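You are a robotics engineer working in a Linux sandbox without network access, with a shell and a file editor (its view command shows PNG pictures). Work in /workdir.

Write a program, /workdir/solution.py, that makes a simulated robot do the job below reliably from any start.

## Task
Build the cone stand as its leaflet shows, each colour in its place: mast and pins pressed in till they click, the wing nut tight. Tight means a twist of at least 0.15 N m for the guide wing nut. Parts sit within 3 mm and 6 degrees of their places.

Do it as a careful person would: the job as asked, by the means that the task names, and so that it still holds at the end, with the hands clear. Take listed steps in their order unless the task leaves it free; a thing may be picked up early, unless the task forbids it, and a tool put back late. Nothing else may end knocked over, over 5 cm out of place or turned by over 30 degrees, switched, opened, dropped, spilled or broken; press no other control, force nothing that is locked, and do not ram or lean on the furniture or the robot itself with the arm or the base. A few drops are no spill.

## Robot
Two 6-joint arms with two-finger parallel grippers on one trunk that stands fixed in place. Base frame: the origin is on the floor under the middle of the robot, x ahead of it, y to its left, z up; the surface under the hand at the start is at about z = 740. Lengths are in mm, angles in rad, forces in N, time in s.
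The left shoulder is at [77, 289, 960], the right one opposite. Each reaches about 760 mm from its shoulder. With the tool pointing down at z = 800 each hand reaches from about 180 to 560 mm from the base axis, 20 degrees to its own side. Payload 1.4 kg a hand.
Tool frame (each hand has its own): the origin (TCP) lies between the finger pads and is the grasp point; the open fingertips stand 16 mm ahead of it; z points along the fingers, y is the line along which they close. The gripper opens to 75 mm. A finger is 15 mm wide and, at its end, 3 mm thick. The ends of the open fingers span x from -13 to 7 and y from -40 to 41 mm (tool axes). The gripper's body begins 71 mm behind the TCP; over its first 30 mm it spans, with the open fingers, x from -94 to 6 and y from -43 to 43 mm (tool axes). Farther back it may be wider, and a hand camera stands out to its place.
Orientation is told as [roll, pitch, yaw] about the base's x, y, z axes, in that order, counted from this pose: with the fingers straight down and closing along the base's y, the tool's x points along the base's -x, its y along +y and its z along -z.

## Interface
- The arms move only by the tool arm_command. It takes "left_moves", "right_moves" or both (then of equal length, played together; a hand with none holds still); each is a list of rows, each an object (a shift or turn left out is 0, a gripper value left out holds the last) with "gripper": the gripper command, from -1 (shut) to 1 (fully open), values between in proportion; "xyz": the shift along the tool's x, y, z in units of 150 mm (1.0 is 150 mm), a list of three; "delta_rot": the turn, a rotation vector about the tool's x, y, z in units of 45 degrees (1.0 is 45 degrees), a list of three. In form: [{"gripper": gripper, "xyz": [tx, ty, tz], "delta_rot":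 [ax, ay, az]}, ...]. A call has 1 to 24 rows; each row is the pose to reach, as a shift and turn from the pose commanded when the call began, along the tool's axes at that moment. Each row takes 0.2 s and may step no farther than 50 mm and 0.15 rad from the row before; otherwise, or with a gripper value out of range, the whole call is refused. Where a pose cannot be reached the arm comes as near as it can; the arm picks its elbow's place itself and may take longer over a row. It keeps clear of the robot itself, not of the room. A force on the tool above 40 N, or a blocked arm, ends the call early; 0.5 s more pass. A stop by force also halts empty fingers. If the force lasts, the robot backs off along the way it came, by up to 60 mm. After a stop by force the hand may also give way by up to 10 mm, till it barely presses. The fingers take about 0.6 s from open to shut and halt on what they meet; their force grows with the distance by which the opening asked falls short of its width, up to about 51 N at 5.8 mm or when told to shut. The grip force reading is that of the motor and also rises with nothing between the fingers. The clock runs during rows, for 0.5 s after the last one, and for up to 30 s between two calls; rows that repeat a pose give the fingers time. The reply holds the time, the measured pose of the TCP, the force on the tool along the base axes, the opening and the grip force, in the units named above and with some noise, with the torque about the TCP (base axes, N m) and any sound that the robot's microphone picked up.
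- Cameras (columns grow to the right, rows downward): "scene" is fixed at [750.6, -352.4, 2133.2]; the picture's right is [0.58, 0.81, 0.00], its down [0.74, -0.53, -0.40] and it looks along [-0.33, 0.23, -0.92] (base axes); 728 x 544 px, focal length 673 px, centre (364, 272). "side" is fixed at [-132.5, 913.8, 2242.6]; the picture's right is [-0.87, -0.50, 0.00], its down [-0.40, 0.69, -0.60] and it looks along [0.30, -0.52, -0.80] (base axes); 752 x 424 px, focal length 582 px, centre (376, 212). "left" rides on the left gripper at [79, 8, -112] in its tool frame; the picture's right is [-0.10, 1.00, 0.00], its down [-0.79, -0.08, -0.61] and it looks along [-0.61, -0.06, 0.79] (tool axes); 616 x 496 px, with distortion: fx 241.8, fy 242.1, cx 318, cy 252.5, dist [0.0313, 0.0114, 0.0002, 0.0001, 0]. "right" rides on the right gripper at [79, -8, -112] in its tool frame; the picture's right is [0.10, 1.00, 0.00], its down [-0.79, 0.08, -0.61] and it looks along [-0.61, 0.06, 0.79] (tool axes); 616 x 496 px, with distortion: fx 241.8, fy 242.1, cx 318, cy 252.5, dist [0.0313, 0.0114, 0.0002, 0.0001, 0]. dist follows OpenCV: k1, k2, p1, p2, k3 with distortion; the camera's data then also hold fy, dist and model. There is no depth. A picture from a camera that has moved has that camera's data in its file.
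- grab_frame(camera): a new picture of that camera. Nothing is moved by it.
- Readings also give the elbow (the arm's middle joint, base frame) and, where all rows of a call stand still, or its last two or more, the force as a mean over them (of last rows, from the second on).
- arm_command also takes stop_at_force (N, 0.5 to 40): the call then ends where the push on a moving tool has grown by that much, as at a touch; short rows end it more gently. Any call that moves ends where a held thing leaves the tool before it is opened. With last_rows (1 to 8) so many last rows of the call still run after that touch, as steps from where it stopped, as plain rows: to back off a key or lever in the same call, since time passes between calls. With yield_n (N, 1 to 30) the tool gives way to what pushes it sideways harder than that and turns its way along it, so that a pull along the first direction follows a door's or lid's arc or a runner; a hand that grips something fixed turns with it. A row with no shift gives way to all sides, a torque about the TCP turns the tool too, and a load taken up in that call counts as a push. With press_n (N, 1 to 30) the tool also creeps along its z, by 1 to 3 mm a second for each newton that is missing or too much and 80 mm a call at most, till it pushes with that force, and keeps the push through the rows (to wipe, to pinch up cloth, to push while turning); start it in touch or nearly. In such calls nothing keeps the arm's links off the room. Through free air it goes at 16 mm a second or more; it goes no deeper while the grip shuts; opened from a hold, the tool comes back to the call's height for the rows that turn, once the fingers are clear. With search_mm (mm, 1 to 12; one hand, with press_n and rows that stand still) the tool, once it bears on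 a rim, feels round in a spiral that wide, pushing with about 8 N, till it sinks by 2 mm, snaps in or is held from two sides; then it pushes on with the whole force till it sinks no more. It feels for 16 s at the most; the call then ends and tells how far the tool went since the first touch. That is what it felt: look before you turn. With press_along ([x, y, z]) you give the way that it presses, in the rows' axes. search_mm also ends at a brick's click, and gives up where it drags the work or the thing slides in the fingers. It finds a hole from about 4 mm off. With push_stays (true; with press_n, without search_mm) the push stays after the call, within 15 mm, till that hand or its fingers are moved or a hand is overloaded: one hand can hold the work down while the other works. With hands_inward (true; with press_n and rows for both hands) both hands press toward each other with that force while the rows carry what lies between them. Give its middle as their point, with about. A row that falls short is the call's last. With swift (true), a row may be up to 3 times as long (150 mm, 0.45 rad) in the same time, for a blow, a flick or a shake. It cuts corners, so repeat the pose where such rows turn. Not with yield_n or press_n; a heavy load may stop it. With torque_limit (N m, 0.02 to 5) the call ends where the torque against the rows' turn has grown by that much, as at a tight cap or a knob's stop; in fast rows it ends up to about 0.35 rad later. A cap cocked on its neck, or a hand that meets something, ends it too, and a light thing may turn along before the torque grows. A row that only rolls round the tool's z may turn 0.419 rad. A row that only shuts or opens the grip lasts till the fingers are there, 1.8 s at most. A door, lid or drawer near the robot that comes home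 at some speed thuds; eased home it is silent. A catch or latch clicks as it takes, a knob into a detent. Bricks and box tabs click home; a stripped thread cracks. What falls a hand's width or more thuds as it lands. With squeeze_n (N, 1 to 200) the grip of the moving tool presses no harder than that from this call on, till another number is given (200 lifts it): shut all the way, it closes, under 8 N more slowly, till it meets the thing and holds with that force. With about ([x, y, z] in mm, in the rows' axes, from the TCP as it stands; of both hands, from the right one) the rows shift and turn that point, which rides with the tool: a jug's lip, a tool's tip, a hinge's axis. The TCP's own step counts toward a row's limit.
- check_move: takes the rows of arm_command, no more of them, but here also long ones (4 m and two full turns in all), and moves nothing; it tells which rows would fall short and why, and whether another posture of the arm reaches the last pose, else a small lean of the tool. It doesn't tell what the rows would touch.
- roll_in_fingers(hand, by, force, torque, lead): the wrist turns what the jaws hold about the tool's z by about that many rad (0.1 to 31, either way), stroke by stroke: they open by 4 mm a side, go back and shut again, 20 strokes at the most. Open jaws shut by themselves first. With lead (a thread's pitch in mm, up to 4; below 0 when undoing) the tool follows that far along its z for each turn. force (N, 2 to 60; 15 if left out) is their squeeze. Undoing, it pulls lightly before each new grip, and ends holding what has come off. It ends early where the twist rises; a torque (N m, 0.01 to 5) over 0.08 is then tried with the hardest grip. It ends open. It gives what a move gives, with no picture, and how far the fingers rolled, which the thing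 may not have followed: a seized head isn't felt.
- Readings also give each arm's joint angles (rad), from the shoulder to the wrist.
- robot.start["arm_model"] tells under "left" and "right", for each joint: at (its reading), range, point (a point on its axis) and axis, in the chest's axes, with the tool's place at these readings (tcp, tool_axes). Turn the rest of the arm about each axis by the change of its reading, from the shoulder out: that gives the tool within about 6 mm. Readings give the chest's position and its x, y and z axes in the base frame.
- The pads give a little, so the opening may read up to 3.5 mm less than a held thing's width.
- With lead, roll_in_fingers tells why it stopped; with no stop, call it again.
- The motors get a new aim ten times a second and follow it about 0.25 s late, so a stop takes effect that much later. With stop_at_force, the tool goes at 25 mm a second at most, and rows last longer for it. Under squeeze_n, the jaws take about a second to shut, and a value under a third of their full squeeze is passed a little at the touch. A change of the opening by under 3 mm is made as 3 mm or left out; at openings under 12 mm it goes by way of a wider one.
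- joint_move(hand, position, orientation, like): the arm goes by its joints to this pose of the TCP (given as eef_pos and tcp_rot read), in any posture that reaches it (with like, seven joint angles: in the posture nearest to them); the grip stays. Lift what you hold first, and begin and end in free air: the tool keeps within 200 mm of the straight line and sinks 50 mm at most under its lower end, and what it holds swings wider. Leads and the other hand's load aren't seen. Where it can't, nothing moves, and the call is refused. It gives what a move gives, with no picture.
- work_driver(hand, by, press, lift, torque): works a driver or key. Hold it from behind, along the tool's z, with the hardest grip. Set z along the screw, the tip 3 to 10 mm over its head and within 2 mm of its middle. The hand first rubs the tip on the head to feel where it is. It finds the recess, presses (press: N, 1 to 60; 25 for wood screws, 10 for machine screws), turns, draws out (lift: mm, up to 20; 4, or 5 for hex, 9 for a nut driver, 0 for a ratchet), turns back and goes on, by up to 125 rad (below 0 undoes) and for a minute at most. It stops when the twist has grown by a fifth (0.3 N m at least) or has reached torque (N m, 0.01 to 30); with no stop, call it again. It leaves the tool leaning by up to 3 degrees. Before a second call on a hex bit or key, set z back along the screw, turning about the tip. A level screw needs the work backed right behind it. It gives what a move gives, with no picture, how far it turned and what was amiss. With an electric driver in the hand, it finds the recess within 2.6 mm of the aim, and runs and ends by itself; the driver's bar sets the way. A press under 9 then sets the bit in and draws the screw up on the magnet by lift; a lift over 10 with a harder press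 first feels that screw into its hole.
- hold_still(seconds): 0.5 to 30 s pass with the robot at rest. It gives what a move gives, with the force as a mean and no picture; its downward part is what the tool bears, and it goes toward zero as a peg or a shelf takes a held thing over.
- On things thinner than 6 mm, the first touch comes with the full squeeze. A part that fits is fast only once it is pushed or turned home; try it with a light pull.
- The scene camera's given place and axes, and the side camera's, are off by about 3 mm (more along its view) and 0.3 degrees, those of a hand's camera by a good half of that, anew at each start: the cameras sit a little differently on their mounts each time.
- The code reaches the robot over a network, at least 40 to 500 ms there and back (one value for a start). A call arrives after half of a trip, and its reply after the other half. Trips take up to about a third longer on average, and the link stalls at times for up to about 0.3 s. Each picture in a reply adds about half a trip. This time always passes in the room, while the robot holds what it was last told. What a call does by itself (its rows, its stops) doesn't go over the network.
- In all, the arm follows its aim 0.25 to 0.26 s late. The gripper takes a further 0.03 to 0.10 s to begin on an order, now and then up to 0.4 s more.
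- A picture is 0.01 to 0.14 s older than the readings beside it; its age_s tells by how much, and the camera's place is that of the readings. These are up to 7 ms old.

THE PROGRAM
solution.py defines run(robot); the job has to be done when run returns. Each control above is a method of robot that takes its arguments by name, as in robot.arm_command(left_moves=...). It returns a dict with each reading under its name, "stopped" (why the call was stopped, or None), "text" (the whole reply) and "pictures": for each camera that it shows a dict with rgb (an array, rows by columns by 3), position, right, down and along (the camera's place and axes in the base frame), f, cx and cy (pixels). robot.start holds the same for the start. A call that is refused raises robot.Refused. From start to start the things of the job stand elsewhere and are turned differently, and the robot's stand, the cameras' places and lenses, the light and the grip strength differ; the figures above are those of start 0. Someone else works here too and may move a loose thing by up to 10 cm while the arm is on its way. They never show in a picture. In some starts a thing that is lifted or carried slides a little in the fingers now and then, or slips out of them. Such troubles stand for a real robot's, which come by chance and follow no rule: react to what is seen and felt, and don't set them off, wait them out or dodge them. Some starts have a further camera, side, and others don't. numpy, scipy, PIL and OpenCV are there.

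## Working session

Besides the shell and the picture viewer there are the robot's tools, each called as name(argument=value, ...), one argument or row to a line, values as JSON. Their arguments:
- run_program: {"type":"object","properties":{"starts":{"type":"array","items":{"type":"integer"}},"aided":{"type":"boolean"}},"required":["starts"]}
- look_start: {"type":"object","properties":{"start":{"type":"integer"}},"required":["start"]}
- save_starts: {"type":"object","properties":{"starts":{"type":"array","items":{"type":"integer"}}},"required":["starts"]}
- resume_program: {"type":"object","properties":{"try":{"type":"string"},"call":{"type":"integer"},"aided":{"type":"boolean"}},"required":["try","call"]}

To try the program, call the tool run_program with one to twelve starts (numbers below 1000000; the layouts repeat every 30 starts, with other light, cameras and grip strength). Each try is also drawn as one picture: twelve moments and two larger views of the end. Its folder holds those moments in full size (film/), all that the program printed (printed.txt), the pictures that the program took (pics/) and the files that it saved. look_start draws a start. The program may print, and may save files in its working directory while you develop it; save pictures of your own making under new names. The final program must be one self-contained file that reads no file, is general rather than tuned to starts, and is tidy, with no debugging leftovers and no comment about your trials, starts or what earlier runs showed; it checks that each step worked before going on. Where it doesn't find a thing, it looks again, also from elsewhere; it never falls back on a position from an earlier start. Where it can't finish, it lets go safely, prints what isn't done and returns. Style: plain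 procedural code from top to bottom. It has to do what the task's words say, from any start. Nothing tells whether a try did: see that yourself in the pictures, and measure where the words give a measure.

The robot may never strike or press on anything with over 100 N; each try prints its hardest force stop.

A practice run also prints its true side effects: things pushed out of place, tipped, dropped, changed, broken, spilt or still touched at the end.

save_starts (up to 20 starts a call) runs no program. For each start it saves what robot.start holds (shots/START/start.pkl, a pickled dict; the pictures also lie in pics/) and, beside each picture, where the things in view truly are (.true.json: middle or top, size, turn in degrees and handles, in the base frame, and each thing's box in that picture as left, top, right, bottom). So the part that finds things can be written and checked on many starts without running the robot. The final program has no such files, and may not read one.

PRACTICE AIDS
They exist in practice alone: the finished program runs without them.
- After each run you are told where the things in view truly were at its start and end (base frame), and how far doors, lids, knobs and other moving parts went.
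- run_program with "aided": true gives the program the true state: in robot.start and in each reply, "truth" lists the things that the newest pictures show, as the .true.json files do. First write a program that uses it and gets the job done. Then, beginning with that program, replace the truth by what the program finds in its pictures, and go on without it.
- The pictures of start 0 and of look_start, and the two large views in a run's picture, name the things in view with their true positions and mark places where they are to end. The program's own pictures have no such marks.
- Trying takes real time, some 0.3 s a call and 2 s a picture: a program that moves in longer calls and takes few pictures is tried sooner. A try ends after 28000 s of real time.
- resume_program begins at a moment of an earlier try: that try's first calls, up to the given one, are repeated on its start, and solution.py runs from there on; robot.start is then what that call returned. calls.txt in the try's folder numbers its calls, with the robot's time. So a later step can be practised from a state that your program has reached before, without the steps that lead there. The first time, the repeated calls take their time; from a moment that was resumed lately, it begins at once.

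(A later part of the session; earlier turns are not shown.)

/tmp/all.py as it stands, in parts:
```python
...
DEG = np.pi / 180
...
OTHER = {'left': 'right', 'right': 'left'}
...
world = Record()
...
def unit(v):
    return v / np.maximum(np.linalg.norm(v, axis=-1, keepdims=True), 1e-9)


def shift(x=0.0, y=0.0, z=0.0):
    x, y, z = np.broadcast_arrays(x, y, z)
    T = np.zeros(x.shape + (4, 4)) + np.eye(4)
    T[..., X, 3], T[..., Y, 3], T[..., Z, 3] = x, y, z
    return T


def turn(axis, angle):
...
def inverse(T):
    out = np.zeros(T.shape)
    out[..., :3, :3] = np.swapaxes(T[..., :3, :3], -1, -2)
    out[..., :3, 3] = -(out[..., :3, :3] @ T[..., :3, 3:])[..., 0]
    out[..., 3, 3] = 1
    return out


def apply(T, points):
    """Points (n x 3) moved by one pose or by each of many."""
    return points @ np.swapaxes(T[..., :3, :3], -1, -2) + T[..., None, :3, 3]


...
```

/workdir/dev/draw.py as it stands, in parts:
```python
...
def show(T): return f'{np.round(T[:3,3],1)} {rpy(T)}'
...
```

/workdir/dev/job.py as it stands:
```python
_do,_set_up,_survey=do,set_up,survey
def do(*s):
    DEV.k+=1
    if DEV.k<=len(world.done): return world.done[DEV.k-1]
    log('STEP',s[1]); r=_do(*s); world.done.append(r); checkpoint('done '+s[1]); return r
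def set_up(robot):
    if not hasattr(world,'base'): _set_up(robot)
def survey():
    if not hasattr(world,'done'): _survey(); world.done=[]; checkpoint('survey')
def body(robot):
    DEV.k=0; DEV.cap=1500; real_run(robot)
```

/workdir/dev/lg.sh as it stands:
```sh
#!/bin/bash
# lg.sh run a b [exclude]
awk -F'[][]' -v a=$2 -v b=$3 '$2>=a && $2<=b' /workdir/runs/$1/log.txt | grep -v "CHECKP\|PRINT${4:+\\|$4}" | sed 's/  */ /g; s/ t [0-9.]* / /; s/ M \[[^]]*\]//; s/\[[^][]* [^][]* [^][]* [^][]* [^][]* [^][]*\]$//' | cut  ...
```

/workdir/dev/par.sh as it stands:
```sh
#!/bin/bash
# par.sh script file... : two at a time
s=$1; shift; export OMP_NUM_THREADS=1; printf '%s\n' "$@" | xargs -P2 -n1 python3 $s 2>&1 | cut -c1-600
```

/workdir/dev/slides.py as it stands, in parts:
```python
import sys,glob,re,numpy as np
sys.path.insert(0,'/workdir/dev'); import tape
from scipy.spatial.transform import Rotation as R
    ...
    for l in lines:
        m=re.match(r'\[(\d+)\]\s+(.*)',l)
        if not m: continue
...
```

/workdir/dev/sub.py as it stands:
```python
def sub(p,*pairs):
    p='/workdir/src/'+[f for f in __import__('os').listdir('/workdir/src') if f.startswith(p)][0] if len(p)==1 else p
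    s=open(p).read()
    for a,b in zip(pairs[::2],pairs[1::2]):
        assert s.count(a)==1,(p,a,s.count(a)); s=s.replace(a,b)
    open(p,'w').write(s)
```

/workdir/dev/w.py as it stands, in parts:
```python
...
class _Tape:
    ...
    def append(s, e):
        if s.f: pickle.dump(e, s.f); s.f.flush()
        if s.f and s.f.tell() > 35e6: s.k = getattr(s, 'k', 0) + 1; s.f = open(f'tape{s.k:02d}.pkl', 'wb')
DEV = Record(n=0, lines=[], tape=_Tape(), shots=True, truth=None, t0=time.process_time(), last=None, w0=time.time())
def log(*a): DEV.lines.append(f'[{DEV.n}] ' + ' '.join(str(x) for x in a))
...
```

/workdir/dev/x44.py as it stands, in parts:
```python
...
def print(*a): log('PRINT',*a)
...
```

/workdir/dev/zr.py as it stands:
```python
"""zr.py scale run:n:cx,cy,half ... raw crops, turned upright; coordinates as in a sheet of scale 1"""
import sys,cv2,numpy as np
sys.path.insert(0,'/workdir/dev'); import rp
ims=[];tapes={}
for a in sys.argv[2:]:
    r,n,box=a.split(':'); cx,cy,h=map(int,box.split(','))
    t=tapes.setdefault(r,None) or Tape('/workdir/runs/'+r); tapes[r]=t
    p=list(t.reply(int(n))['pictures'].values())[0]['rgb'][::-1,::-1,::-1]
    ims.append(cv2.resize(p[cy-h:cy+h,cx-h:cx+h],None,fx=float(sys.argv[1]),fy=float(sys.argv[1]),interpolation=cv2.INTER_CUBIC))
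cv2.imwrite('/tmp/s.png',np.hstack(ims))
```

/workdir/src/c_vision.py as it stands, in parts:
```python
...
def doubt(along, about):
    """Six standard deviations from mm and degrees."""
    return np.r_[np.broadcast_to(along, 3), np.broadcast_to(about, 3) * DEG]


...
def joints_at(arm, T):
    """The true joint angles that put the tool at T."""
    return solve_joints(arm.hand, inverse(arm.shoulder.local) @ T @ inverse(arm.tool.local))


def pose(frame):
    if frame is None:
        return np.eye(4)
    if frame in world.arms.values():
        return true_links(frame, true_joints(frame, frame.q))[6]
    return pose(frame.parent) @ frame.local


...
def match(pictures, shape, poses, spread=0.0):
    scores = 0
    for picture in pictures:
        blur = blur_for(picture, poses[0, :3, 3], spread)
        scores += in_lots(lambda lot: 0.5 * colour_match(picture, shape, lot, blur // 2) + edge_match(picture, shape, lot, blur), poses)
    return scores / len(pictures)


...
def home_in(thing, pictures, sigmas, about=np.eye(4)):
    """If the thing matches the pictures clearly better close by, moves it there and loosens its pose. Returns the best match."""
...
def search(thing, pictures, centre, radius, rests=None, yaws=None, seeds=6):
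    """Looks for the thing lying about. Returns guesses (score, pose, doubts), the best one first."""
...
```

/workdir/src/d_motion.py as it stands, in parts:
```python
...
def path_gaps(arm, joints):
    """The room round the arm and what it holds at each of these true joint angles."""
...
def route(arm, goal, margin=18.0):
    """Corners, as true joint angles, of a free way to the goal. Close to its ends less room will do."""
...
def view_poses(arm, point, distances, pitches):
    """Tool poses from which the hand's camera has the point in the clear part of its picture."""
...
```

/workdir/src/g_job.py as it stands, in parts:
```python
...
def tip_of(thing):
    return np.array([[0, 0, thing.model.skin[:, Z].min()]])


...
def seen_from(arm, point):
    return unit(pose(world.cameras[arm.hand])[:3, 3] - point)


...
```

```bash
cd /workdir; python3 - <<'E'
import sys; sys.path.insert(0,'dev')
from sub import sub
sub('g','''def find_load(arm, pictures):
    """Follows a load that has slid far between the fingers, or has swung about the line between their tips."""
    thing, pivot = arm.load, shift(*arm.grip_point)
    x, z = np.mgrid[-24:25:2, -24:25:2].reshape(2, -1)
    angles = np.arange(-90, 91, 3) * DEG
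    tried = np.vstack([shift(x, 0, z), pivot @ turn(Y, angles) @ inverse(pivot)]) @ thing.local
    handicaps = np.r_[np.minimum(np.hypot(x, z) / 50, 0.08), 0.14 + 0 * angles]
''','''def plumb(arm):
    """The turn between the fingers that makes the tool's z point down."""
    up = pose(arm.tool)[Z]
    return turn(Y, np.arctan2(-up[X], -up[Z]))


def find_load(arm, pictures):
    """Follows a load that has slid between the fingers, most likely straight down, or has swung about the line between their tips."""
    thing, pivot = arm.load, shift(*arm.grip_point) @ plumb(arm)
    across, down = np.mgrid[-24:25:2, -24:35:1.5].reshape(2, -1)
    angles = np.arange(-90, 91, 3) * DEG
    tried = pivot @ np.vstack([shift(across, 0, down), turn(Y, angles)]) @ inverse(pivot) @ thing.local
    handicaps = np.r_[np.minimum(abs(down) / 50, 0.08) + np.minimum(abs(across) / 40, 0.22), 0.14 + 0 * angles]
''',
'''home_in(thing, pictures, doubt((3, 0.3, 3), (rocking, 5, 2 * rocking)), gripped)''',
'''home_in(thing, pictures, doubt((1, 0.3, 3), (1.5 * rocking, 5, 1.5 * rocking)), gripped @ shift(*arm.grip_point) @ plumb(arm))''')
E
cat > dev/replay.py <<'E'
"""replay.py run:from:to[:regex] ... replays the tape from the last checkpoint before 'from' and prints the log between the calls"""
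import sys,glob,re; sys.path.insert(0,'/workdir/dev'); import rp
real_run=run; exec(open('/workdir/dev/job.py').read())
for a in sys.argv[1:]:
    r,n0,n1,*pat=a.split(':'); n0,n1=int(n0),int(n1)
    c=max(f for f in glob.glob(f'/workdir/runs/{r}/ck_*.bin') if int(f[-8:-4])<n0 and re.search(r'^\[%d\] CHECKPOINT (done|survey|trouble)'%int(f[-8:-4]),open(f'/workdir/runs/{r}/log.txt').read(),re.M))
    t=ck(c); t.tape=t.tape[:n1-t.first]; DEV.shots=False; DEV.lines.clear(); checkpoint=lambda *a:None
    try: body(world.robot)
    except Done: pass
    print('==',a)
    for l in DEV.lines:
        m=re.match(r'\[(\d+)\]',l)
        if m and int(m.group(1))>=n0 and re.search(pat[0] if pat else '.',l): print(re.sub(' +',' ',l)[:130])
E
P='load|in hand|home'; dev/par.sh dev/replay.py "051_start171:860:866:$P" "051_start161:361:367:$P" "051_start179:822:826:$P" "051_start173:218:222:$P" "051_start170:462:466:$P" "051_start171:532:536:$P" "049_start155:158:162:$P" "049_start155:560:564:$P" "049_start150:657:660:$P" 2>&1 | tail -70
```

```text
[825] load -0.15 [-15. -0. -14.8] [0. 0. 0.]
[825] home washer -0.11 gain 0.41 [ -1.77 -0.21 -11.07 0.24 6.43 -0.16]
[825] in hand [ -7.9 -0.2 -10.4] [ 0. 6.8 -0.3] [1.09 0.39 1.85 1.47 3.82 1.55]
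Traceback (most recent call last):
  File "/workdir/dev/replay.py", line 5, in <module>
    r,n0,n1,*pat=a.split(':'); n0,n1=int(n0),int(n1)
    ^^^^^^^^^^^^
ValueError: not enough values to unpack (expected at least 3, got 1)
tape ends/diverges at 223 arm_command
== 051_start173:218:222:load|in
[220] load 0.41 [ 3.8 -0. 6.5] [0. 0. 0.]
[220] home pin 0.59 gain 0.05 [ 1.09 -0.1 0.35 0. -2.25 -0.46]
[220] fit right rack:0.45/32 guid:0.40/17 pin:0.82/106
[220] in hand [3.8 0. 6.7] [ 0. 1.2 -0.1] [0.97 0.19 0.68 0.27 1.14 0.91]
Traceback (most recent call last):
  File "/workdir/dev/replay.py", line 5, in <module>
    r,n0,n1,*pat=a.split(':'); n0,n1=int(n0),int(n1)
    ^^^^^^^^^^^^
ValueError: not enough values to unpack (expected at least 3, got 1)
tape ends/diverges at 467 grab_frame
== 051_start170:462:466:load|in
[462] in hand [ 1.7 -0. 0.9] [-0. 0.2 0. ] [0.5 0.18 0.28 0.37 0.47 0.85]
[464] load 0.67 [2.6 0. 3.7] [-0. 0. -0.]
[464] home dish 0.84 gain 0.15 [ 0.8 -0.12 -0.65 0.01 0.88 0.11]
[464] fit right rack:0.17/10 dish:0.83/109 pin:0.51/76
[464] in hand [ 4.6 -0.1 3.2] [0.1 1.1 0.1] [0.86 0.17 0.43 0.35 0.73 0.95]
Traceback (most recent call last):
  File "/workdir/dev/replay.py", line 5, in <module>
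    r,n0,n1,*pat=a.split(':'); n0,n1=int(n0),int(n1)
    ^^^^^^^^^^^^
ValueError: not enough values to unpack (expected at least 3, got 1)
tape ends/diverges at 537 grab_frame
== 051_start171:532:536:load|in
[532] in hand [ 2.2 0.1 -1.1] [-0.2 0.2 0.3] [0.56 0.25 0.21 0.38 0.52 0.82]
[534] load 0.77 [ 2.8 0. -2.8] [0. 0. 0.]
[534] home holder 1.07 gain 0.24 [-1.4 0.26 0.84 -0.64 0.75 0.24]
[534] in hand [ 4.9 0.4 -2.7] [-0.5 -0.1 0.9] [0.73 0.24 0.33 0.36 1.02 0.98]
Traceback (most recent call last):
  File "/workdir/dev/replay.py", line 5, in <module>
    r,n0,n1,*pat=a.split(':'); n0,n1=int(n0),int(n1)
    ^^^^^^^^^^^^
ValueError: not enough values to unpack (expected at least 3, got 1)
tape ends/diverges at 163 grab_frame
== 049_start155:158:162:load|in
[159] fit right pin:0.82/108
[159] in hand [-0.2 0. -0.8] [-0.1 0.2 0.1] [0.63 0.27 0.41 0.36 0.54 0.89]
[161] load 0.49 [ 9.1 -0. 15.5] [0. 0. 0.]
[161] home pin 0.70 gain 0.08 [-0.19 -0.11 -0.06 -0.25 -2.05 -0.07]
[161] fit right mast:0.55/23 pin:0.84/118
[161] in hand [ 7. -0.1 13.6] [-0.2 0.8 0.1] [1.41 0.3 1.19 0.4 1.23 0.98]
Traceback (most recent call last):
  File "/workdir/dev/replay.py", line 5, in <module>
    r,n0,n1,*pat=a.split(':'); n0,n1=int(n0),int(n1)
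    ^^^^^^^^^^^^
ValueError: not enough values to unpack (expected at least 3, got 1)
tape ends/diverges at 564 arm_command
== 049_start155:560:564:load|in
[562] load 0.35 [-2.5 -0. 0.3] [-0. 0. 0.]
[562] home blue 0.48 gain 0.08 [-1.55 -0.15 1.09 0.08 1.5 -0.09]
[562] in hand [-6.1 -0.2 7.7] [-0. 8.5 -0. ] [0.9 0.32 0.26 0.21 0.73 0.87]
Traceback (most recent call last):
  File "/workdir/dev/replay.py", line 5, in <module>
    r,n0,n1,*pat=a.split(':'); n0,n1=int(n0),int(n1)
    ^^^^^^^^^^^^
ValueError: not enough values to unpack (expected at least 3, got 1)
tape ends/diverges at 661 arm_command
== 049_start150:657:660:load|in
[659] load 0.55 [3.5 0. 4.9] [ 0. 0. -0.]
[659] home blue 0.79 gain 0.20 [ 0.22 -0.02 -0.58 0.33 0.97 0.46]
[659] in hand [4. 0.1 4.9] [0.3 1.1 0.5] [0.87 0.37 0.3 0.22 0.49 0.92]
```

```bash
cd /workdir; P='load|in.hand|home'; dev/par.sh dev/replay.py "051_start171:860:866:$P" "051_start161:361:367:$P" 2>&1 | tail -70;  W=130 dev/lg.sh 051_start179 800 860 'off \[|^\[[0-9]*\] [lr] 1[0-9] ' | cut -c1-130 | head -70
```

```text
tape ends/diverges at 866 arm_command
== 051_start171:860:866:load|in.hand|home
[860] in hand [ 1.4 -0. -0.7] [-0. 0.2 0. ] [0.53 0.26 0.24 0.77 0.63 0.86]
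[863] load 0.18 [3.5 0. 1. ] [0. 0. 0.]
[863] home washer 0.47 gain 0.54 [-0.42 -0.38 2.43 -0.44 2.94 -0.67]
[863] in hand [ 2.1 -0.4 1.5] [-0.7 2.9 -0.3] [0.84 0.26 0.32 1.07 2.4 1.25]
tape ends/diverges at 367 arm_command
== 051_start161:361:367:load|in.hand|home
[361] in hand [ 0.1 -0. -0.9] [ 0.1 0.3 -0.1] [0.58 0.33 0.25 0.41 0.56 0.77]
[365] load 0.66 [2.7 0. 6.7] [-0. 0. -0.]
[365] home pad 1.15 gain 0.26 [ 0.05 -0.13 0.69 -0.13 1.77 -0.93]
[365] in hand [ 3. -0.2 5.1] [-0.5 0.7 -1.1] [1.9 0.37 0.53 0.42 1.27 1.01]
[800] fit right guid:0.76/242
[800] in hand [-0.1 -0.1 0.1] [-0. -0.2 -0. ] 
[800] rel [ 0.3 0.05 38.5 ] 
[800] off [0.9 0.03 8.5 ]
[801] r 3 [572.8, -116.8, 1017.0] F [6.4, 3.4, 2.7] w 19.0 55.3
[801] off [ 0.1 -0.67 -2.46]
[802] fit right guid:0.71/242
[802] in hand [-0. -0.1 0.1] [-0. -0.2 -0. ] 
[802] rel [-0.56 -0.63 27.51] 
[802] off [ 0.03 -0.63 1.51]
[803] r 4 [571.7, -114.3, 1009.5] F [6.3, 1.5, 1.9] w 19.0 55.2
[803] sink [-0.84 -0.14 20.06]
[804] r 3 [572.1, -113.7, 1003.8] F [5.7, 1.5, 1.2] w 19.0 55.5
[804] sink [-0.45 0.42 14.37]
[805] r 4 [571.8, -114.1, 994.7] F [5.9, 2.0, 1.4] w 19.0 54.7
[805] sink [-0.77 0.13 5.27]
[806] r 4 [572.8, -114.3, 989.3] F [5.2, 1.4, 2.4] w 19.0 55.0
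[807] r 5 [572.9, -116.0, 987.4] F [-5.3, -1.9, 1.3] w 19.0 55.0
[807] sink [-0.24 0.03 -2.06]
[808] r 4 [572.9, -115.6, 988.7] F [-0.7, 0.2, 0.2] w 19.0 55.3
[809] r 1 [573.0, -115.7, 988.7] F [0.3, 0.5, 0.7] w 28.0 0.0
[810] r 7 [548.0, -112.5, 1023.1] F [4.3, 1.8, 1.9] w 28.0 0.1
[811] home guide 0.64 gain 0.36 
[811] fit right guid:0.83/365
[811] CONFIRM guide 0.83/365 0.19 [-0.3 0.1 0.1] [-0.1 -4.5 -0.7] 
[811] STEP washer
[812] fit scene guid:0.76/165
[812] PLAN washer ('right', 14, '1.2', '[ 331.5 -381.5 768.7] [179.7 40.3 134.8]')
[813] r 12 [377.8, -332.9, 1008.6] F [4.0, 1.8, 2.5] w 32.0 0.1
[814] r 12 [313.6, -360.8, 803.1] F [-0.9, -1.5, 2.2] w 32.0 0.1
[815] fit right wash:0.78/36
[815] moved [ 0. -0. -0.] [ 0. 0. -0.] 
[816] r 4 [322.3, -374.3, 782.8] F [-3.0, 1.5, 1.8] w 32.0 0.1
[817] fit right wash:0.70/38
[817] moved [ 0. -0. -0.] [ 0.1 0. -0.1] 
[818] r 3 [329.1, -380.5, 775.3] F [-2.4, 1.0, 2.6] w 32.0 0.0
[818] off [-1.73 1.3 2.27]
[819] r 2 [330.0, -382.7, 772.7] F [-2.0, 2.0, 2.1] w 32.0 0.0
[819] off [-0.82 -0.77 -0.37]
[819] off [ 0.3 -1.1 0.3] [ 0.1 -0. 0. ]
[820] r 1 {'squeeze_n': 7} [334.1, -383.7, 773.4] F [0.4, 1.2, 0.7] w 16.6 6.7
[821] r 5 [334.4, -383.3, 787.3] F [-0.1, -0.1, -3.4] w 16.6 6.6
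[822] load 0.08 [-12. -0. 6.] [0. 0. 0.]
[822] home washer 0.22 gain 0.59 
[822] fit right wash:0.40/37
[822] in hand [ 1.4 -0.1 -2.7] [ 0.1 -0. -0. ] 
[823] r 13 [439.7, -344.4, 984.4] F [-4.7, -1.3, -3.2] w 16.6 6.5
[824] r 12 [575.1, -114.8, 1020.9] F [-6.8, -3.9, -3.6] w 16.6 7.2
[825] load -0.08 [-22. -0. -6.] [0. 0. 0.]
[825] home washer -0.17 gain 0.34 
[825] fit right wash:0.26/34
[825] in hand [ -6.5 0.1 -10.6] [ 0.7 -0.7 -0.1] 
[825] rel [ 1.85 -1. 37.32] 
[825] off [ 2.42 -1.07 20.32]
[826] r 6 [573.5, -113.1, 1002.0] F [6.3, 2.7, 4.0] w 16.6 6.0
[826] off [0.62 1.08 0.14]
[827] load -0.08 [-14. -0. 0.] [0. 0. 0.]
[827] home washer -0.08 gain 0.12 
[827] fit right wash:0.36/33
[827] in hand [-5.3 -0. -9.5] [ 0.6 -3.2 0.3] 
[827] rel [ 0.21 1.01 15.82] 
[827] off [0.83 0.99 2.82]
[828] r 3 [575.2, -114.7, 1000.9] F [-8.8, -3.1, -4.2] w 16.6 6.6
[828] off [1.91 1.02 2.59]
[829] r 2 [575.2, -114.8, 1001.3] F [2.0, 1.9, 1.6] w 16.6 6.7
[829] off [1.93 0.96 2.6 ]
[830] r 2 [575.0, -115.0, 1001.4] F [6.0, 3.1, 3.9] w 16.6 7.1
[830] off [1.68 0.79 2.01]
[831] r 2 [573.1, -115.7, 1000.6] F [-3.9, -1.5, -1.2] w 16.6 6.4
[832] r 4 [573.7, -115.3, 1000.9] F [5.0, 2.7, 5.3] w 16.6 6.7
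```

```bash
cd /workdir; R=051_start179; python3 dev/zr.py 4 $R:817:319,280,45 $R:822:319,280,45 $R:825:319,280,45 $R:827:319,280,45; W=130 dev/lg.sh $R 832 1130 'off \[|^\[[0-9]*\] [lr] |home|fit|rel|load' | cut -c1-100 | awk 'NR<14 || /TROUBLE|PLAN|CONF|STEP|HUNT|STOP|CAUGHT/'
```

```text
[832] r 4 [573.7, -115.3, 1000.9] F [5.0, 2.7, 5.3] w 16.6 6.7
[833] r 4 [572.7, -115.5, 1000.1] F [1.8, 1.2, 3.4] w 16.6 6.1
[833] sink [-0.95 -0.55 13.72]
[834] r 3 [571.3, -115.4, 1000.8] F [-0.5, -0.7, -0.4] w 16.6 7.0
[835] load -0.12 [-12. -0. 0.] [0. 0. 0.]
[835] home washer -0.11 gain 0.17 
[835] fit right wash:0.34/33
[835] in hand [-5.2 -0. -9.1] [ 0.6 -4.9 0.4] 
[836] load -0.12 [-14. -0. 4.] [0. 0. 0.]
[836] home washer -0.04 gain 0.22 
[836] fit right wash:0.36/33
[836] in hand [-5.4 -0.1 -8.7] [ 0.7 -6.7 0.3] 
[836] rel [-1.1 -0.47 15.28] 
[845] TROUBLE the right arm cannot reach 
[982] CONFIRM washer 0.00/0 -0.97 [-0.2 0.3 -7.6] [-0.5 1.1 0.5] 
[984] CONFIRM washer 0.00/0 -0.96 [-0.4 -0.8 -3. ] [ 1. -2.7 -0.7] 
[986] CONFIRM washer 0.00/0 -0.96 [ 0.1 -0.5 -4.6] [-0.5 -1.7 -0.1] 
[986] CAUGHT? 0.57/37 [-1.1 -1.3 -1.3] [ 0.9 -12.6 -0.3]
[986] TROUBLE the washer has not come to rest in its place 
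[987] HUNT washer
[1004] PLAN washer None
[1004] HUNT washer
[1023] HUNT washer
[1040] PLAN washer ('left', 17, '4.4', '[567.9 4.3 756.7] [-174.9 51.5 94.6]')
[1059] STOP [380. 285. 740.] [0. 0. 0.]
[1075] PLAN washer ('right', 16, '2.1', '[377.6 279.8 756.2] [-177.9 50.7 -132.8]')
[1106] CONFIRM washer 0.63/32 -0.60 [ 0.4 0.6 -2. ] [ 0.3 -0.3 -1.1] 
[1106] STEP nut
[1107] HUNT nut
[1116] PLAN nut ('right', 15, '1.7', '[ 312. -235. 757.5] [177.1 -29.9 -84. ]')
```

View /tmp/s.png

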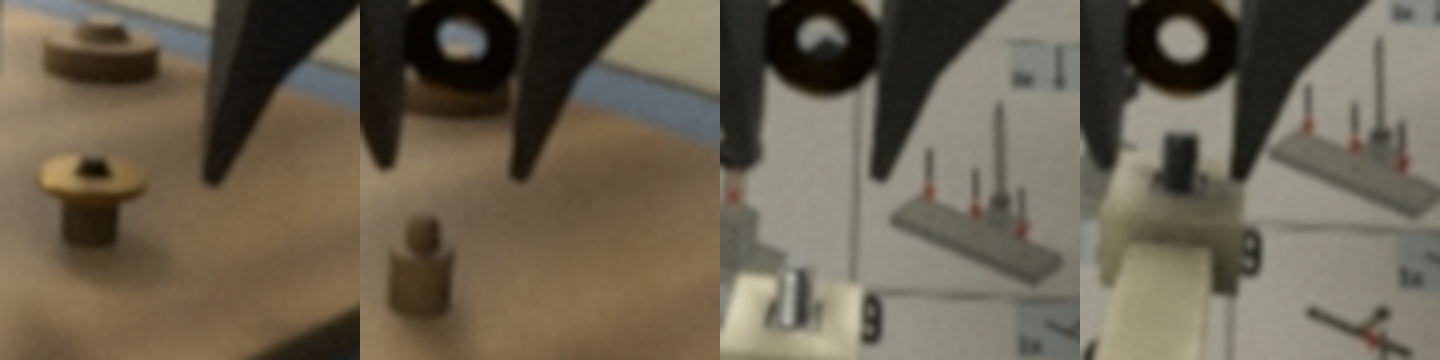

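```bash
cd /workdir; cat > dev/badloads.py <<'E'
import glob,re
for run in sorted(glob.glob('/workdir/runs/0[45]*_start*')):
    if run.split('/')[-1][:3] not in('047','049','051'): continue
    L=open(run+'/log.txt').read().split('\n'); k=0; out=[]
    for i,l in enumerate(L):
        if 'PLAN' in l: k=0; touched=False
        if ' sink ' in l: touched=True
        if 'in hand' in l:
            k+=1
            m=re.search(r'home (\w+) (\S+)',L[i-2]+L[i-3]*('RELOC' in L[i-1]))
            if m and 'load' in L[i-3]+L[i-4] and float(m.group(2))<0.4:
                q=re.search(m.group(1)[:4]+r':(\S+)',L[i-1])
                out.append('%s %s#%d%s %s %s'%(l.split()[0],m.group(1),k,'t'*touched,m.group(2),q and q.group(1)))
    if out: print(run[-12:],'; '.join(out[:7]),len(out))
E
python3 dev/badloads.py
```

```text
047_start121 [88] collar#1 0.16 0.65/118 1
047_start123 [526] pad#2 -0.37 0.12/11 1
047_start124 [309] dish#5t 0.28 0.66/35 1
047_start142 [869] nut#4 0.26 0.45/24 1
049_start150 [119] collar#1 0.22 0.78/90 1
049_start165 [913] guide#39t -0.19 0.44/233; [920] guide#40t -0.21 0.44/238; [926] guide#41t -0.20 0.46/239; [935] guide#42t -0.21 0.46/238; [936] guide#43t -0.21 0.46/239; [945] guide#45t -0.20 0.44/240; [954] guide#46t -0.22 0.46/240 12
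049_start169 [716] nut#1 0.30 0.66/127 1
051_start161 [459] pad#4 -0.17 0.28/52; [469] pad#5t -0.26 0.45/52; [470] pad#6t -0.25 0.42/52; [472] pad#7t -0.20 0.54/14; [480] pad#8t -0.23 0.26/49 5
051_start170 [273] mast#35t 0.34 0.81/91 1
051_start171 [379] pad#4 0.29 0.14/70; [769] white#1 0.06 0.59/261 2
051_start173 [118] collar#6t 0.39 0.83/32; [991] nut#4 0.29 0.50/85; [993] nut#5 0.27 0.43/56 3
051_start174 [817] guide#1 0.39 0.59/259 1
051_start179 [769] white#2 0.39 0.58/205; [822] washer#1 0.22 0.40/37; [825] washer#2 -0.17 0.26/34; [827] washer#3 -0.08 0.36/33; [835] washer#4t -0.11 0.34/33; [836] washer#5t -0.04 0.36/33; [843] washer#6t 0.08 0.42/36 20
```

```bash
cd /workdir; grep -E "STEP|TROUBLE" runs/051_start198/log.txt | sed -n 5,13p;  grep -E "STEP|TROUBLE" runs/051_start170/log.txt | head -3; grep -E "TROUBLE" runs/051_start17[1459]/log.txt | head -12 | cut -c6-
```

```text
[190] STEP pin
[219] STEP dish
[294] STEP dish
[327] STEP dish
[491] TROUBLE the dish does not go into its place 
[653] TROUBLE the dish does not go into its place 
[654] TROUBLE the dish has left the fingers 
[721] STEP pad
[756] STEP pad
[19] STEP mast
[227] TROUBLE the mast does not go into its place 
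[291] STEP collar
051_start171/log.txt:[393] TROUBLE the pad has caught on its way down 
051_start171/log.txt:[398] TROUBLE the pad has moved 
051_start171/log.txt:[620] TROUBLE the gold cone stands off the middle 
051_start171/log.txt:[717] TROUBLE the blue cone stands off the middle 
051_start171/log.txt:[814] TROUBLE the guide has left the fingers 
051_start171/log.txt:[883] TROUBLE the washer has left the fingers 
051_start171/log.txt:[891] TROUBLE the washer has not come to rest in its place 
051_start171/log.txt:[1002] TROUBLE no washer is to be seen 
051_start171/log.txt:[1092] TROUBLE no washer is to be seen 
051_start171/log.txt:[1182] TROUBLE no washer is to be seen 
051_start171/log.txt:[1270] TROUBLE no washer is to be seen 
051_start171/log.txt:[1361] TROUBLE no washer is to be seen 
```

```bash
cd /workdir; W=130 dev/lg.sh 051_start198 327 725 'off \[|^\[[0-9]*\] [lr] |home|fit|load' | cut -c1-100 | awk 'NR<26 || /TROUBLE|PLAN|CONF|STEP|HUNT|STOP|CAUGHT/';  W=130 dev/lg.sh 051_start170 19 295 'off \[|^\[[0-9]*\] [lr] |home|fit|load' | cut -c1-100 | awk 'NR<26 || /TROUBLE|PLAN|CONF|STEP|HUNT|STOP|CAUGHT/'; W=130 dev/lg.sh 051_start171 366 380 'home' | cut -c1-100
```

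```text
[327] home dish 0.39 gain 0.31 
[327] fit left rack:0.20/38 dish:0.82/113
[327] CONFIRM dish 0.82/113 -0.40 [-0.1 -0.3 1.2] [ 0.1 -0.3 -1.5] 
[327] STEP dish
[328] fit scene dish:0.90/46
[328] PLAN dish ('left', 3, '1.6', '[216. 262.9 763. ] [179.9 -15. 160.9]')
[329] l 14 [225.4, 263.6, 806.9] F [-1.4, -0.5, 1.1] w 35.1 0.1
[330] fit left dish:0.84/113
[330] moved [-0.1 0. -0. ] [-0. 0. -0.] 
[331] l 4 [218.0, 266.2, 780.9] F [0.2, -0.5, 1.5] w 35.1 0.0
[332] fit left rack:0.55/348 dish:0.84/107
[332] moved [-0.1 0.1 -0. ] [ 0. 0. -0.1] 
[333] l 3 [214.8, 268.2, 770.0] F [-0.2, -0.7, 1.0] w 35.1 0.1
[333] off [0.03 0.55 2.72]
[334] l 2 [214.4, 267.4, 767.7] F [0.8, 0.4, 2.1] w 35.1 0.0
[334] off [-0.23 0.53 0.42]
[334] off [ 0.5 0.4 -0.3] [0.1 0.1 0.1]
[335] l 1 {'squeeze_n': 30} [214.1, 266.8, 766.8] F [-1.1, 0.4, 1.9] w 15.7 27.9
[336] l 4 [213.0, 267.5, 781.3] F [-0.5, 0.2, -2.3] w 15.7 27.1
[337] fit left dish:0.75/85
[337] in hand [-0.3 0. -0.6] [-0. -0.1 -0. ] 
[338] l 17 [341.1, 190.5, 909.8] F [-4.7, 3.8, -1.7] w 15.7 27.6
[339] l 17 [405.1, -46.4, 891.7] F [-2.1, 4.5, -0.7] w 15.7 27.3
[340] fit left rack:0.55/350 dish:0.78/95
[340] in hand [-0.1 0. 0.5] [-0.1 0.7 -0.1] 
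[491] TROUBLE the dish does not go into its place 
[653] TROUBLE the dish does not go into its place 
[654] TROUBLE the dish has left the fingers 
[655] HUNT dish
[670] HUNT dish
[688] PLAN dish ('right', 12, '2.0', '[335.5 -71.1 773.2] [-161.8 44.6 -123.1]')
[721] CONFIRM dish 0.81/114 -0.25 [-0.4 0.5 0.8] [-0.5 -1.4 0.6] 
[721] STEP pad
[722] PLAN pad ('left', 17, '1.8', '[ 292.7 -232.3 765.5] [-179.3 54.4 118.6]')
[19] fit right 
[19] STEP mast
[20] fit scene 
[21] r 4 [318.2, -120.6, 819.4] F [0.8, -0.7, 0.8] w 75.0 0.0
[22] fit right 
[23] r 18 [307.3, -394.4, 1137.2] F [1.0, 0.9, -3.3] w 75.0 0.1
[24] l 16 [344.9, 84.6, 806.3] F [-1.1, 1.2, 2.1] w 75.0 0.1
[25] fit left rack:0.37/305 mast:0.54/90 whit:0.54/69
[25] ENDS -20 1 1.6225572631682397 0.2785519766443103 -0.01723572177484828
[26] l 2 [347.6, 107.2, 801.8] F [3.4, -2.7, -1.2] w 75.0 0.0
[27] fit left rack:0.41/255
[28] l 17 [309.1, 394.8, 1141.7] F [1.7, -1.3, -0.8] w 75.0 0.0
[29] r 11 [392.8, -221.4, 967.0] F [-2.5, -0.6, 1.4] w 75.0 0.0
[30] r 10 [306.1, -90.7, 802.9] F [0.2, -0.2, 2.0] w 75.0 0.0
[31] fit right dish:0.52/23
[31] ENDS 0 0 1.593707816204894 0.5484308214013286 0.0
[31] PLAN mast ('left', 50, '1.4', '[305.8 -60.9 764.1] [-179.9 -0.1 94.5]')
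[32] r 11 [393.1, -260.6, 998.3] F [-3.2, -0.1, -3.9] w 75.0 0.1
[33] r 10 [307.0, -394.6, 1140.6] F [1.1, 1.1, -3.1] w 75.0 0.1
[34] l 11 [433.2, 169.6, 1009.2] F [-1.3, 0.2, -0.7] w 28.2 0.2
[35] l 11 [304.3, -62.2, 806.2] F [-3.3, 4.9, 0.7] w 28.2 0.1
[36] fit left mast:0.84/110
[36] moved [-1.6 0.9 -0. ] [ 0. 0. -0.] 
[37] l 4 [306.4, -62.0, 778.6] F [0.1, -2.0, 0.6] w 28.2 0.0
[38] fit left mast:0.85/108
[227] TROUBLE the mast does not go into its place 
[291] CONFIRM mast 0.79/97 0.31 [0.4 0. 0.5] [ 0.1 0.1 -0.8] 
[291] STEP collar
[292] PLAN collar ('right', 10, '1.1', '[ 346.9 -461.8 756.2] [180. 50. 128.]')
[366] l 3 [404.5, -246.2, 776.1] F [-2.7, 6.9, 1.2] w 67.3 0.1
[366] off [-0.71 1.15 2. ]
[367] l 2 [406.2, -247.9, 775.1] F [-1.9, 4.2, 1.2] w 67.3 0.0
[367] off [ 0.48 -0.7 0.83]
[367] off [-1.2 0.1 0.1] [ 0. -0.3 0. ]
[368] l 1 [406.3, -248.0, 775.2] F [-2.7, 3.6, 1.4] w 56.5 0.1
[369] l 1 {'squeeze_n': 30} [406.5, -248.1, 775.8] F [0.2, -1.6, -0.1] w 49.7 4.3 stopped in row 1 (
[370] l 4 [407.5, -247.4, 789.8] F [2.6, -3.0, -1.6] w 49.5 4.9
[371] load 0.55 [-8. 0. 14.] [0. 0. 0.]
[371] fit left pad:0.67/104
[371] in hand [-6.3 -0.2 12.4] [-0.4 -0.6 -0.2] 
[372] l 13 [487.4, -15.5, 954.6] F [5.2, -5.0, 0.0] w 49.7 4.5
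[373] l 13 [485.9, 218.8, 875.5] F [-1.9, -0.2, 2.1] w 49.5 4.1
[374] fit left pad:0.73/78
[374] in hand [-5.5 -0.3 10.8] [-0.5 -0.4 -0.1] 
[374] rel [-1.96 0.95 85.47] 
[374] off [-1.43 0.81 9.47]
[375] l 3 [486.4, 217.5, 864.4] F [1.1, 0.3, 2.1] w 49.5 4.4
[375] off [-0.6 0.7 -1.21]
[376] fit left pad:0.66/64
[376] in hand [-5.1 -0.2 10.1] [-0.5 -0.5 0.1] 
[376] rel [-2.21 0.82 74.62] 
[376] off [-1.64 0.77 2.62]
[377] l 2 [488.2, 217.5, 861.5] F [-0.7, -1.3, 2.6] w 49.7 5.0
[377] off [ 0.08 -0.09 -0.19]
[378] l 9 [488.6, 217.5, 803.2] F [-2.1, -0.1, 4.3] w 49.5 3.8
[379] load 0.13 [14. 0. 0.] [0. 0. 0.]
[379] fit left rack:0.09/19 dish:0.40/115 pin:0.39/57 pad:0.14/70
[379] in hand [-5.1 -0.2 10.1] [-0.5 -0.5 0.1] 
[379] off [ 0.57 -1.39 5.45]
[380] l 3 [489.1, 217.7, 802.5] F [-3.4, -0.1, 6.8] w 49.3 3.3
[380] off [ 1.18 -1.21 4.88]
```

```bash
cd /workdir; W=130 dev/lg.sh 051_start198 339 400 'off \[|home|load|in hand' | cut -c1-100 | head -60; echo;  W=130 dev/lg.sh 051_start170 40 140 'off \[|^\[[0-9]*\] [lr] |home|load' | cut -c1-100 | head -50
```

```text
[339] l 17 [405.1, -46.4, 891.7] F [-2.1, 4.5, -0.7] w 15.7 27.3
[340] fit left rack:0.55/350 dish:0.78/95
[340] in hand [-0.1 0. 0.5] [-0.1 0.7 -0.1] 
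[340] rel [ 2.83 -1.69 95.75] 
[340] off [ 3.37 -1.59 9.79]
[341] l 4 [402.2, -45.0, 881.4] F [3.4, -5.2, 0.3] w 15.7 27.7
[341] off [ 0.31 -0.02 -0.64]
[342] fit left dish:0.79/94
[342] in hand [-0.2 0. 1.2] [-0.2 0.9 -0.1] 
[342] rel [-0.3 0.08 84.25] 
[342] off [0.26 0.08 2.26]
[343] l 4 [404.0, -43.7, 875.9] F [-0.1, -1.7, 2.3] w 15.7 27.2
[343] sink [ 0.15 -0.14 78.96]
[344] l 3 [405.9, -43.4, 875.6] F [0.7, -2.8, 3.6] w 15.7 26.9
[345] l 3 [404.8, -43.3, 875.4] F [-4.1, 4.6, 1.3] w 15.7 27.3
[345] sink [ 1.21 0.31 78.18]
[346] l 3 [403.9, -41.8, 877.7] F [-2.0, 5.5, -1.5] w 15.7 27.2
[347] fit left rack:0.53/332 dish:0.81/94
[347] in hand [-0.3 -0. 1.7] [-0.2 0.9 -0.2] 
[348] fit left dish:0.80/94
[348] in hand [-0.4 -0. 2. ] [-0.2 0.9 -0.2] 
[348] rel [ 0.56 2.14 80.29] 
[348] off [1.05 2.2 0.03]
[349] l 2 [404.2, -44.4, 879.3] F [-3.0, 3.2, -1.1] w 15.7 27.6
[349] off [ 0.81 -0.97 1.2 ]
[350] l 2 [404.2, -43.1, 876.4] F [2.0, -5.2, 1.4] w 15.7 27.2
[350] off [ 0.56 0.27 -1.72]
[351] l 2 [402.4, -43.5, 876.4] F [-1.2, 1.4, -1.0] w 15.7 27.1
[351] off [-0.03 0.94 -1.6 ]
[352] l 2 [400.4, -44.1, 878.1] F [-0.5, 3.3, -1.4] w 15.7 27.6
[353] l 3 [403.4, -44.6, 876.3] F [1.1, -2.2, 1.2] w 15.7 27.2
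[354] l 3 [402.7, -45.4, 875.7] F [0.0, 0.6, 2.8] w 15.7 27.0
[354] sink [-0.92 -1.64 78.34]
[355] l 3 [402.4, -44.2, 879.1] F [0.8, -1.4, 0.0] w 15.7 27.5
[356] fit left dish:0.79/94
[356] in hand [-0.5 -0. 2.1] [-0.2 0.9 -0.2] 
[356] off [ 0.32 -1.01 -0. ]
[357] l 2 [402.7, -44.2, 879.0] F [3.3, -6.2, -0.3] w 15.7 26.3
[357] off [ 0.41 -0.98 -0.63]
[358] l 2 [402.0, -43.5, 879.6] F [3.7, -4.6, -0.2] w 15.7 28.1
[358] off [-0.2 -0.29 0.04]
[359] l 3 [401.9, -43.5, 876.2] F [1.6, -3.0, 1.1] w 15.7 26.6
[360] l 4 [401.5, -43.8, 875.7] F [3.0, -4.4, 4.2] w 15.7 26.9
[360] sink [-2.22 0.23 77.47]
[361] l 3 [401.5, -43.9, 875.7] F [-1.6, 1.3, 2.7] w 15.7 27.0
[362] l 3 [401.6, -43.7, 875.5] F [2.4, -3.7, 3.5] w 15.7 27.8
[362] sink [-1.99 0.37 77.24]
[363] l 3 [400.5, -42.5, 878.3] F [-4.3, 7.0, -0.7] w 15.7 27.1
[364] fit left dish:0.81/94
[364] in hand [-0.5 0. 2.3] [-0.2 0.8 -0.2] 
[364] off [-1.44 2.52 -0. ]
[365] l 2 [400.6, -43.2, 876.9] F [-2.4, 5.8, -0.1] w 15.7 27.0
[365] off [-1.23 1.94 -0.95]
[366] l 2 [401.4, -44.8, 876.2] F [-3.7, 5.6, -1.3] w 15.7 27.5
[366] off [-0.14 0.68 -1.78]
[367] l 2 [401.8, -46.1, 877.4] F [0.8, 0.2, -0.8] w 15.7 27.0
[367] off [ 0.46 -0.57 -0.6 ]
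[368] l 3 [402.8, -47.5, 876.5] F [2.4, -4.7, 2.1] w 15.7 27.2
[369] l 3 [402.6, -47.4, 875.7] F [-1.5, 2.6, 0.7] w 15.7 27.2
[369] sink [-0.02 -3.02 78.1 ]

[40] l 2 [305.3, -59.5, 766.2] F [-2.9, 3.9, 0.8] w 28.2 0.2
[40] off [-0.25 1.37 -0.21]
[40] off [ 1.4 -0.1 0.2] [0.1 0.2 0. ]
[41] l 1 {'squeeze_n': 200} [305.7, -60.0, 766.3] F [-2.6, 4.7, 1.1] w 9.2 59.2
[42] l 11 [306.4, -59.5, 809.7] F [-0.1, 0.3, -3.3] w 9.2 59.7
[43] fit left mast:0.82/70
[43] in hand [-1. 0.1 -0.2] [-0. -0.1 0.1] 
[44] l 15 [487.8, -107.2, 951.8] F [3.6, -4.2, -1.9] w 9.2 58.9
[45] l 15 [577.0, -44.4, 935.8] F [0.0, 0.2, 2.8] w 9.2 58.8
[46] fit left mast:0.82/70
[46] in hand [-1.1 -0.1 0.1] [-0.1 -0.7 -0. ] 
[46] rel [ 2.11 -0.6 50. ] 
[46] off [ 2.69 -0.59 7.01]
[47] l 3 [575.5, -44.1, 927.7] F [-0.1, -0.4, 1.6] w 9.2 59.2
[47] off [ 0.33 0.64 -1.17]
[48] fit left mast:0.81/68
[48] in hand [-1.1 -0.2 0.5] [-0.1 -1.1 -0.1] 
[48] rel [ 0.99 0.39 41.89] 
[48] off [1.58 0.4 2.9 ]
[49] l 2 [574.8, -43.5, 925.5] F [-1.1, 1.2, -0.2] w 9.2 58.8
[49] off [ 0.47 -0.4 0.68]
[50] fit left mast:0.83/67
[50] in hand [-1.2 -0.2 0.8] [-0.1 -1.4 -0.1] 
[50] off [ 1.49 -0.53 0.75]
[51] l 2 [574.1, -43.5, 920.5] F [3.2, -2.8, -1.3] w 9.2 58.8
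[51] off [-1.44 0.54 -4.54]
[52] l 2 [573.6, -43.8, 923.6] F [2.4, -1.6, -2.8] w 9.2 59.3
[52] off [-0.17 1.25 -2.25]
[53] l 2 [572.8, -44.5, 923.9] F [1.2, 0.5, -3.4] w 9.2 58.9
[53] off [ 0.02 1.42 -1.55]
[54] l 2 [572.3, -46.2, 928.1] F [-1.2, 1.1, -2.3] w 9.2 59.2
[55] l 4 [573.1, -46.1, 921.5] F [-1.7, 1.0, 0.6] w 9.2 58.9
[55] sink [-0.38 -1.6 35.74]
[56] l 3 [573.1, -46.2, 919.7] F [-1.8, 3.1, 0.6] w 9.2 59.0
[57] l 9 [572.7, -46.1, 916.8] F [-0.4, 0.0, 6.6] w 9.2 58.7
[58] l 9 [573.3, -46.1, 920.2] F [0.2, -0.4, -2.0] w 9.2 58.9
[58] sink [-0.08 -1. 33.63]
[59] l 3 [573.8, -44.7, 919.7] F [-2.9, 3.5, 2.2] w 9.2 59.2
[60] l 8 [573.3, -45.1, 916.9] F [0.5, -0.3, 6.5] w 9.2 59.5
[61] l 9 [573.8, -45.0, 920.4] F [-0.3, 0.5, -0.7] w 9.2 59.4
[61] sink [ 0.46 -1.24 33.58]
[62] l 3 [573.4, -45.0, 924.7] F [0.8, -0.2, -3.7] w 9.2 58.7
[63] fit left mast:0.84/67
[63] in hand [-1.2 -0.3 1.1] [-0.2 -1.6 -0.1] 
[64] fit left mast:0.85/66
[64] in hand [-1.2 -0.3 1.4] [-0.2 -1.8 -0.2] 
[64] rel [ 1.74 -1.22 38.31] 
[64] off [ 2.34 -1.21 0.01]
[65] l 2 [574.1, -44.9, 928.3] F [1.2, -2.2, -3.6] w 9.2 59.5
[65] off [ 1.77 -2.02 3.89]
```

```bash
cd /workdir; cat > /tmp/t.py <<'E'
import sys; sys.path.insert(0,'/workdir/dev'); import rp
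for c in ('051_start170/ck_0049.bin','051_start198/ck_0342.bin','051_start179/ck_0831.bin'):
    ck0('/workdir/runs/'+c)
    own=next(a for a in world.arms.values() if a.load); arm=world.arms[OTHER[own.hand]]
    point=apply(pose(own.load),tip_of(own.load))[0]; distance=150; steep=0.4; unlike=[seen_from(own,point)]
    tools = view_poses(arm, point, distance * np.array([1, 1.25, 1.6]), (-15, 0, 15, 30, 45, 60))
    print(c,own.hand,point,len(tools),unlike, show(pose(own.tool)))
    if not len(tools): continue
    eyes = (tools @ world.cameras[arm.hand].local)[:, :3, 3]
    sights = unit(eyes - point)
    joints = joints_at(arm, tools)
    g=path_gaps(arm,joints)
    print(np.sort(g)[::-1][:30].round(), (g>25).sum())
    for i in np.argsort(-g)[:6]: print(eyes[i].round(),g[i],route(arm,joints[i]) is not None)
E
python3 /tmp/t.py
```

```text
051_start170/ck_0049.bin left [586.52 -47.03 791.06] 123 [array([-0.91,  0.06,  0.41])] [578.3 -46.3 925.6] [-164.    89.2 -163.7]
[ 24.  17.   9.   8.   3.  -2.  -3.  -4.  -5.  -5.  -9. -10. -12. -14. -15. -20. -20. -20. -22. -23. -23. -24. -25. -26. -26. -27. -27. -27. -27. -28.] 0
[ 534. -280.  818.] 24.195601465306957 True
[ 590. -267.  886.] 17.154008502992724 True
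[ 532. -261.  886.] 8.944907888650185 True
[ 476. -258.  818.] 7.861265718623265 True
[ 594. -233.  812.] 2.8353275235215705 False
[ 538. -265.  879.] -1.987444599410484 True
051_start198/ck_0342.bin left [402.66 -42.79 852.49] 369 [array([0.25, 0.1 , 0.96])] [398.8 -45.3 876.5] [-179.8  -15.4   32.8]
[  1.   1.  -1.  -5. -11. -14. -15. -15. -15. -15. -16. -18. -18. -19. -19. -19. -20. -21. -21. -21. -21. -21. -21. -21. -22. -22. -22. -22. -22. -22.] 0
[ 390.  -26. 1039.] 0.7783368026476936 False
[ 386.  -29. 1039.] 0.5012617152652794 False
[ 415.  -68. 1038.] -0.6408294186318884 False
[ 408.  -70. 1038.] -4.907169348184254 False
[ 378.  -29. 1038.] -10.939410712958708 False
[ 278.   26. 1045.] -14.106725711832713 False
051_start179/ck_0831.bin right [ 578.8  -117.81  995.2 ] 12 [array([-0.95, -0.04,  0.32])] [ 574.4 -117.6  996. ] [179.4  37.  179. ]
[ 25.  18.   8.  -2.  -9. -22. -26. -32. -35. -42. -43. -70.] 1
[ 526.  115. 1023.] 25.208617787151972 True
[ 467.   93. 1023.] 17.97144628502398 True
[ 417.   57. 1023.] 7.868574981967292 True
[ 377.    9. 1023.] -2.0180903208407486 True
[ 471.   74. 1091.] -8.524701138111098 True
[ 425.   39. 1091.] -21.60734727269137 True
```

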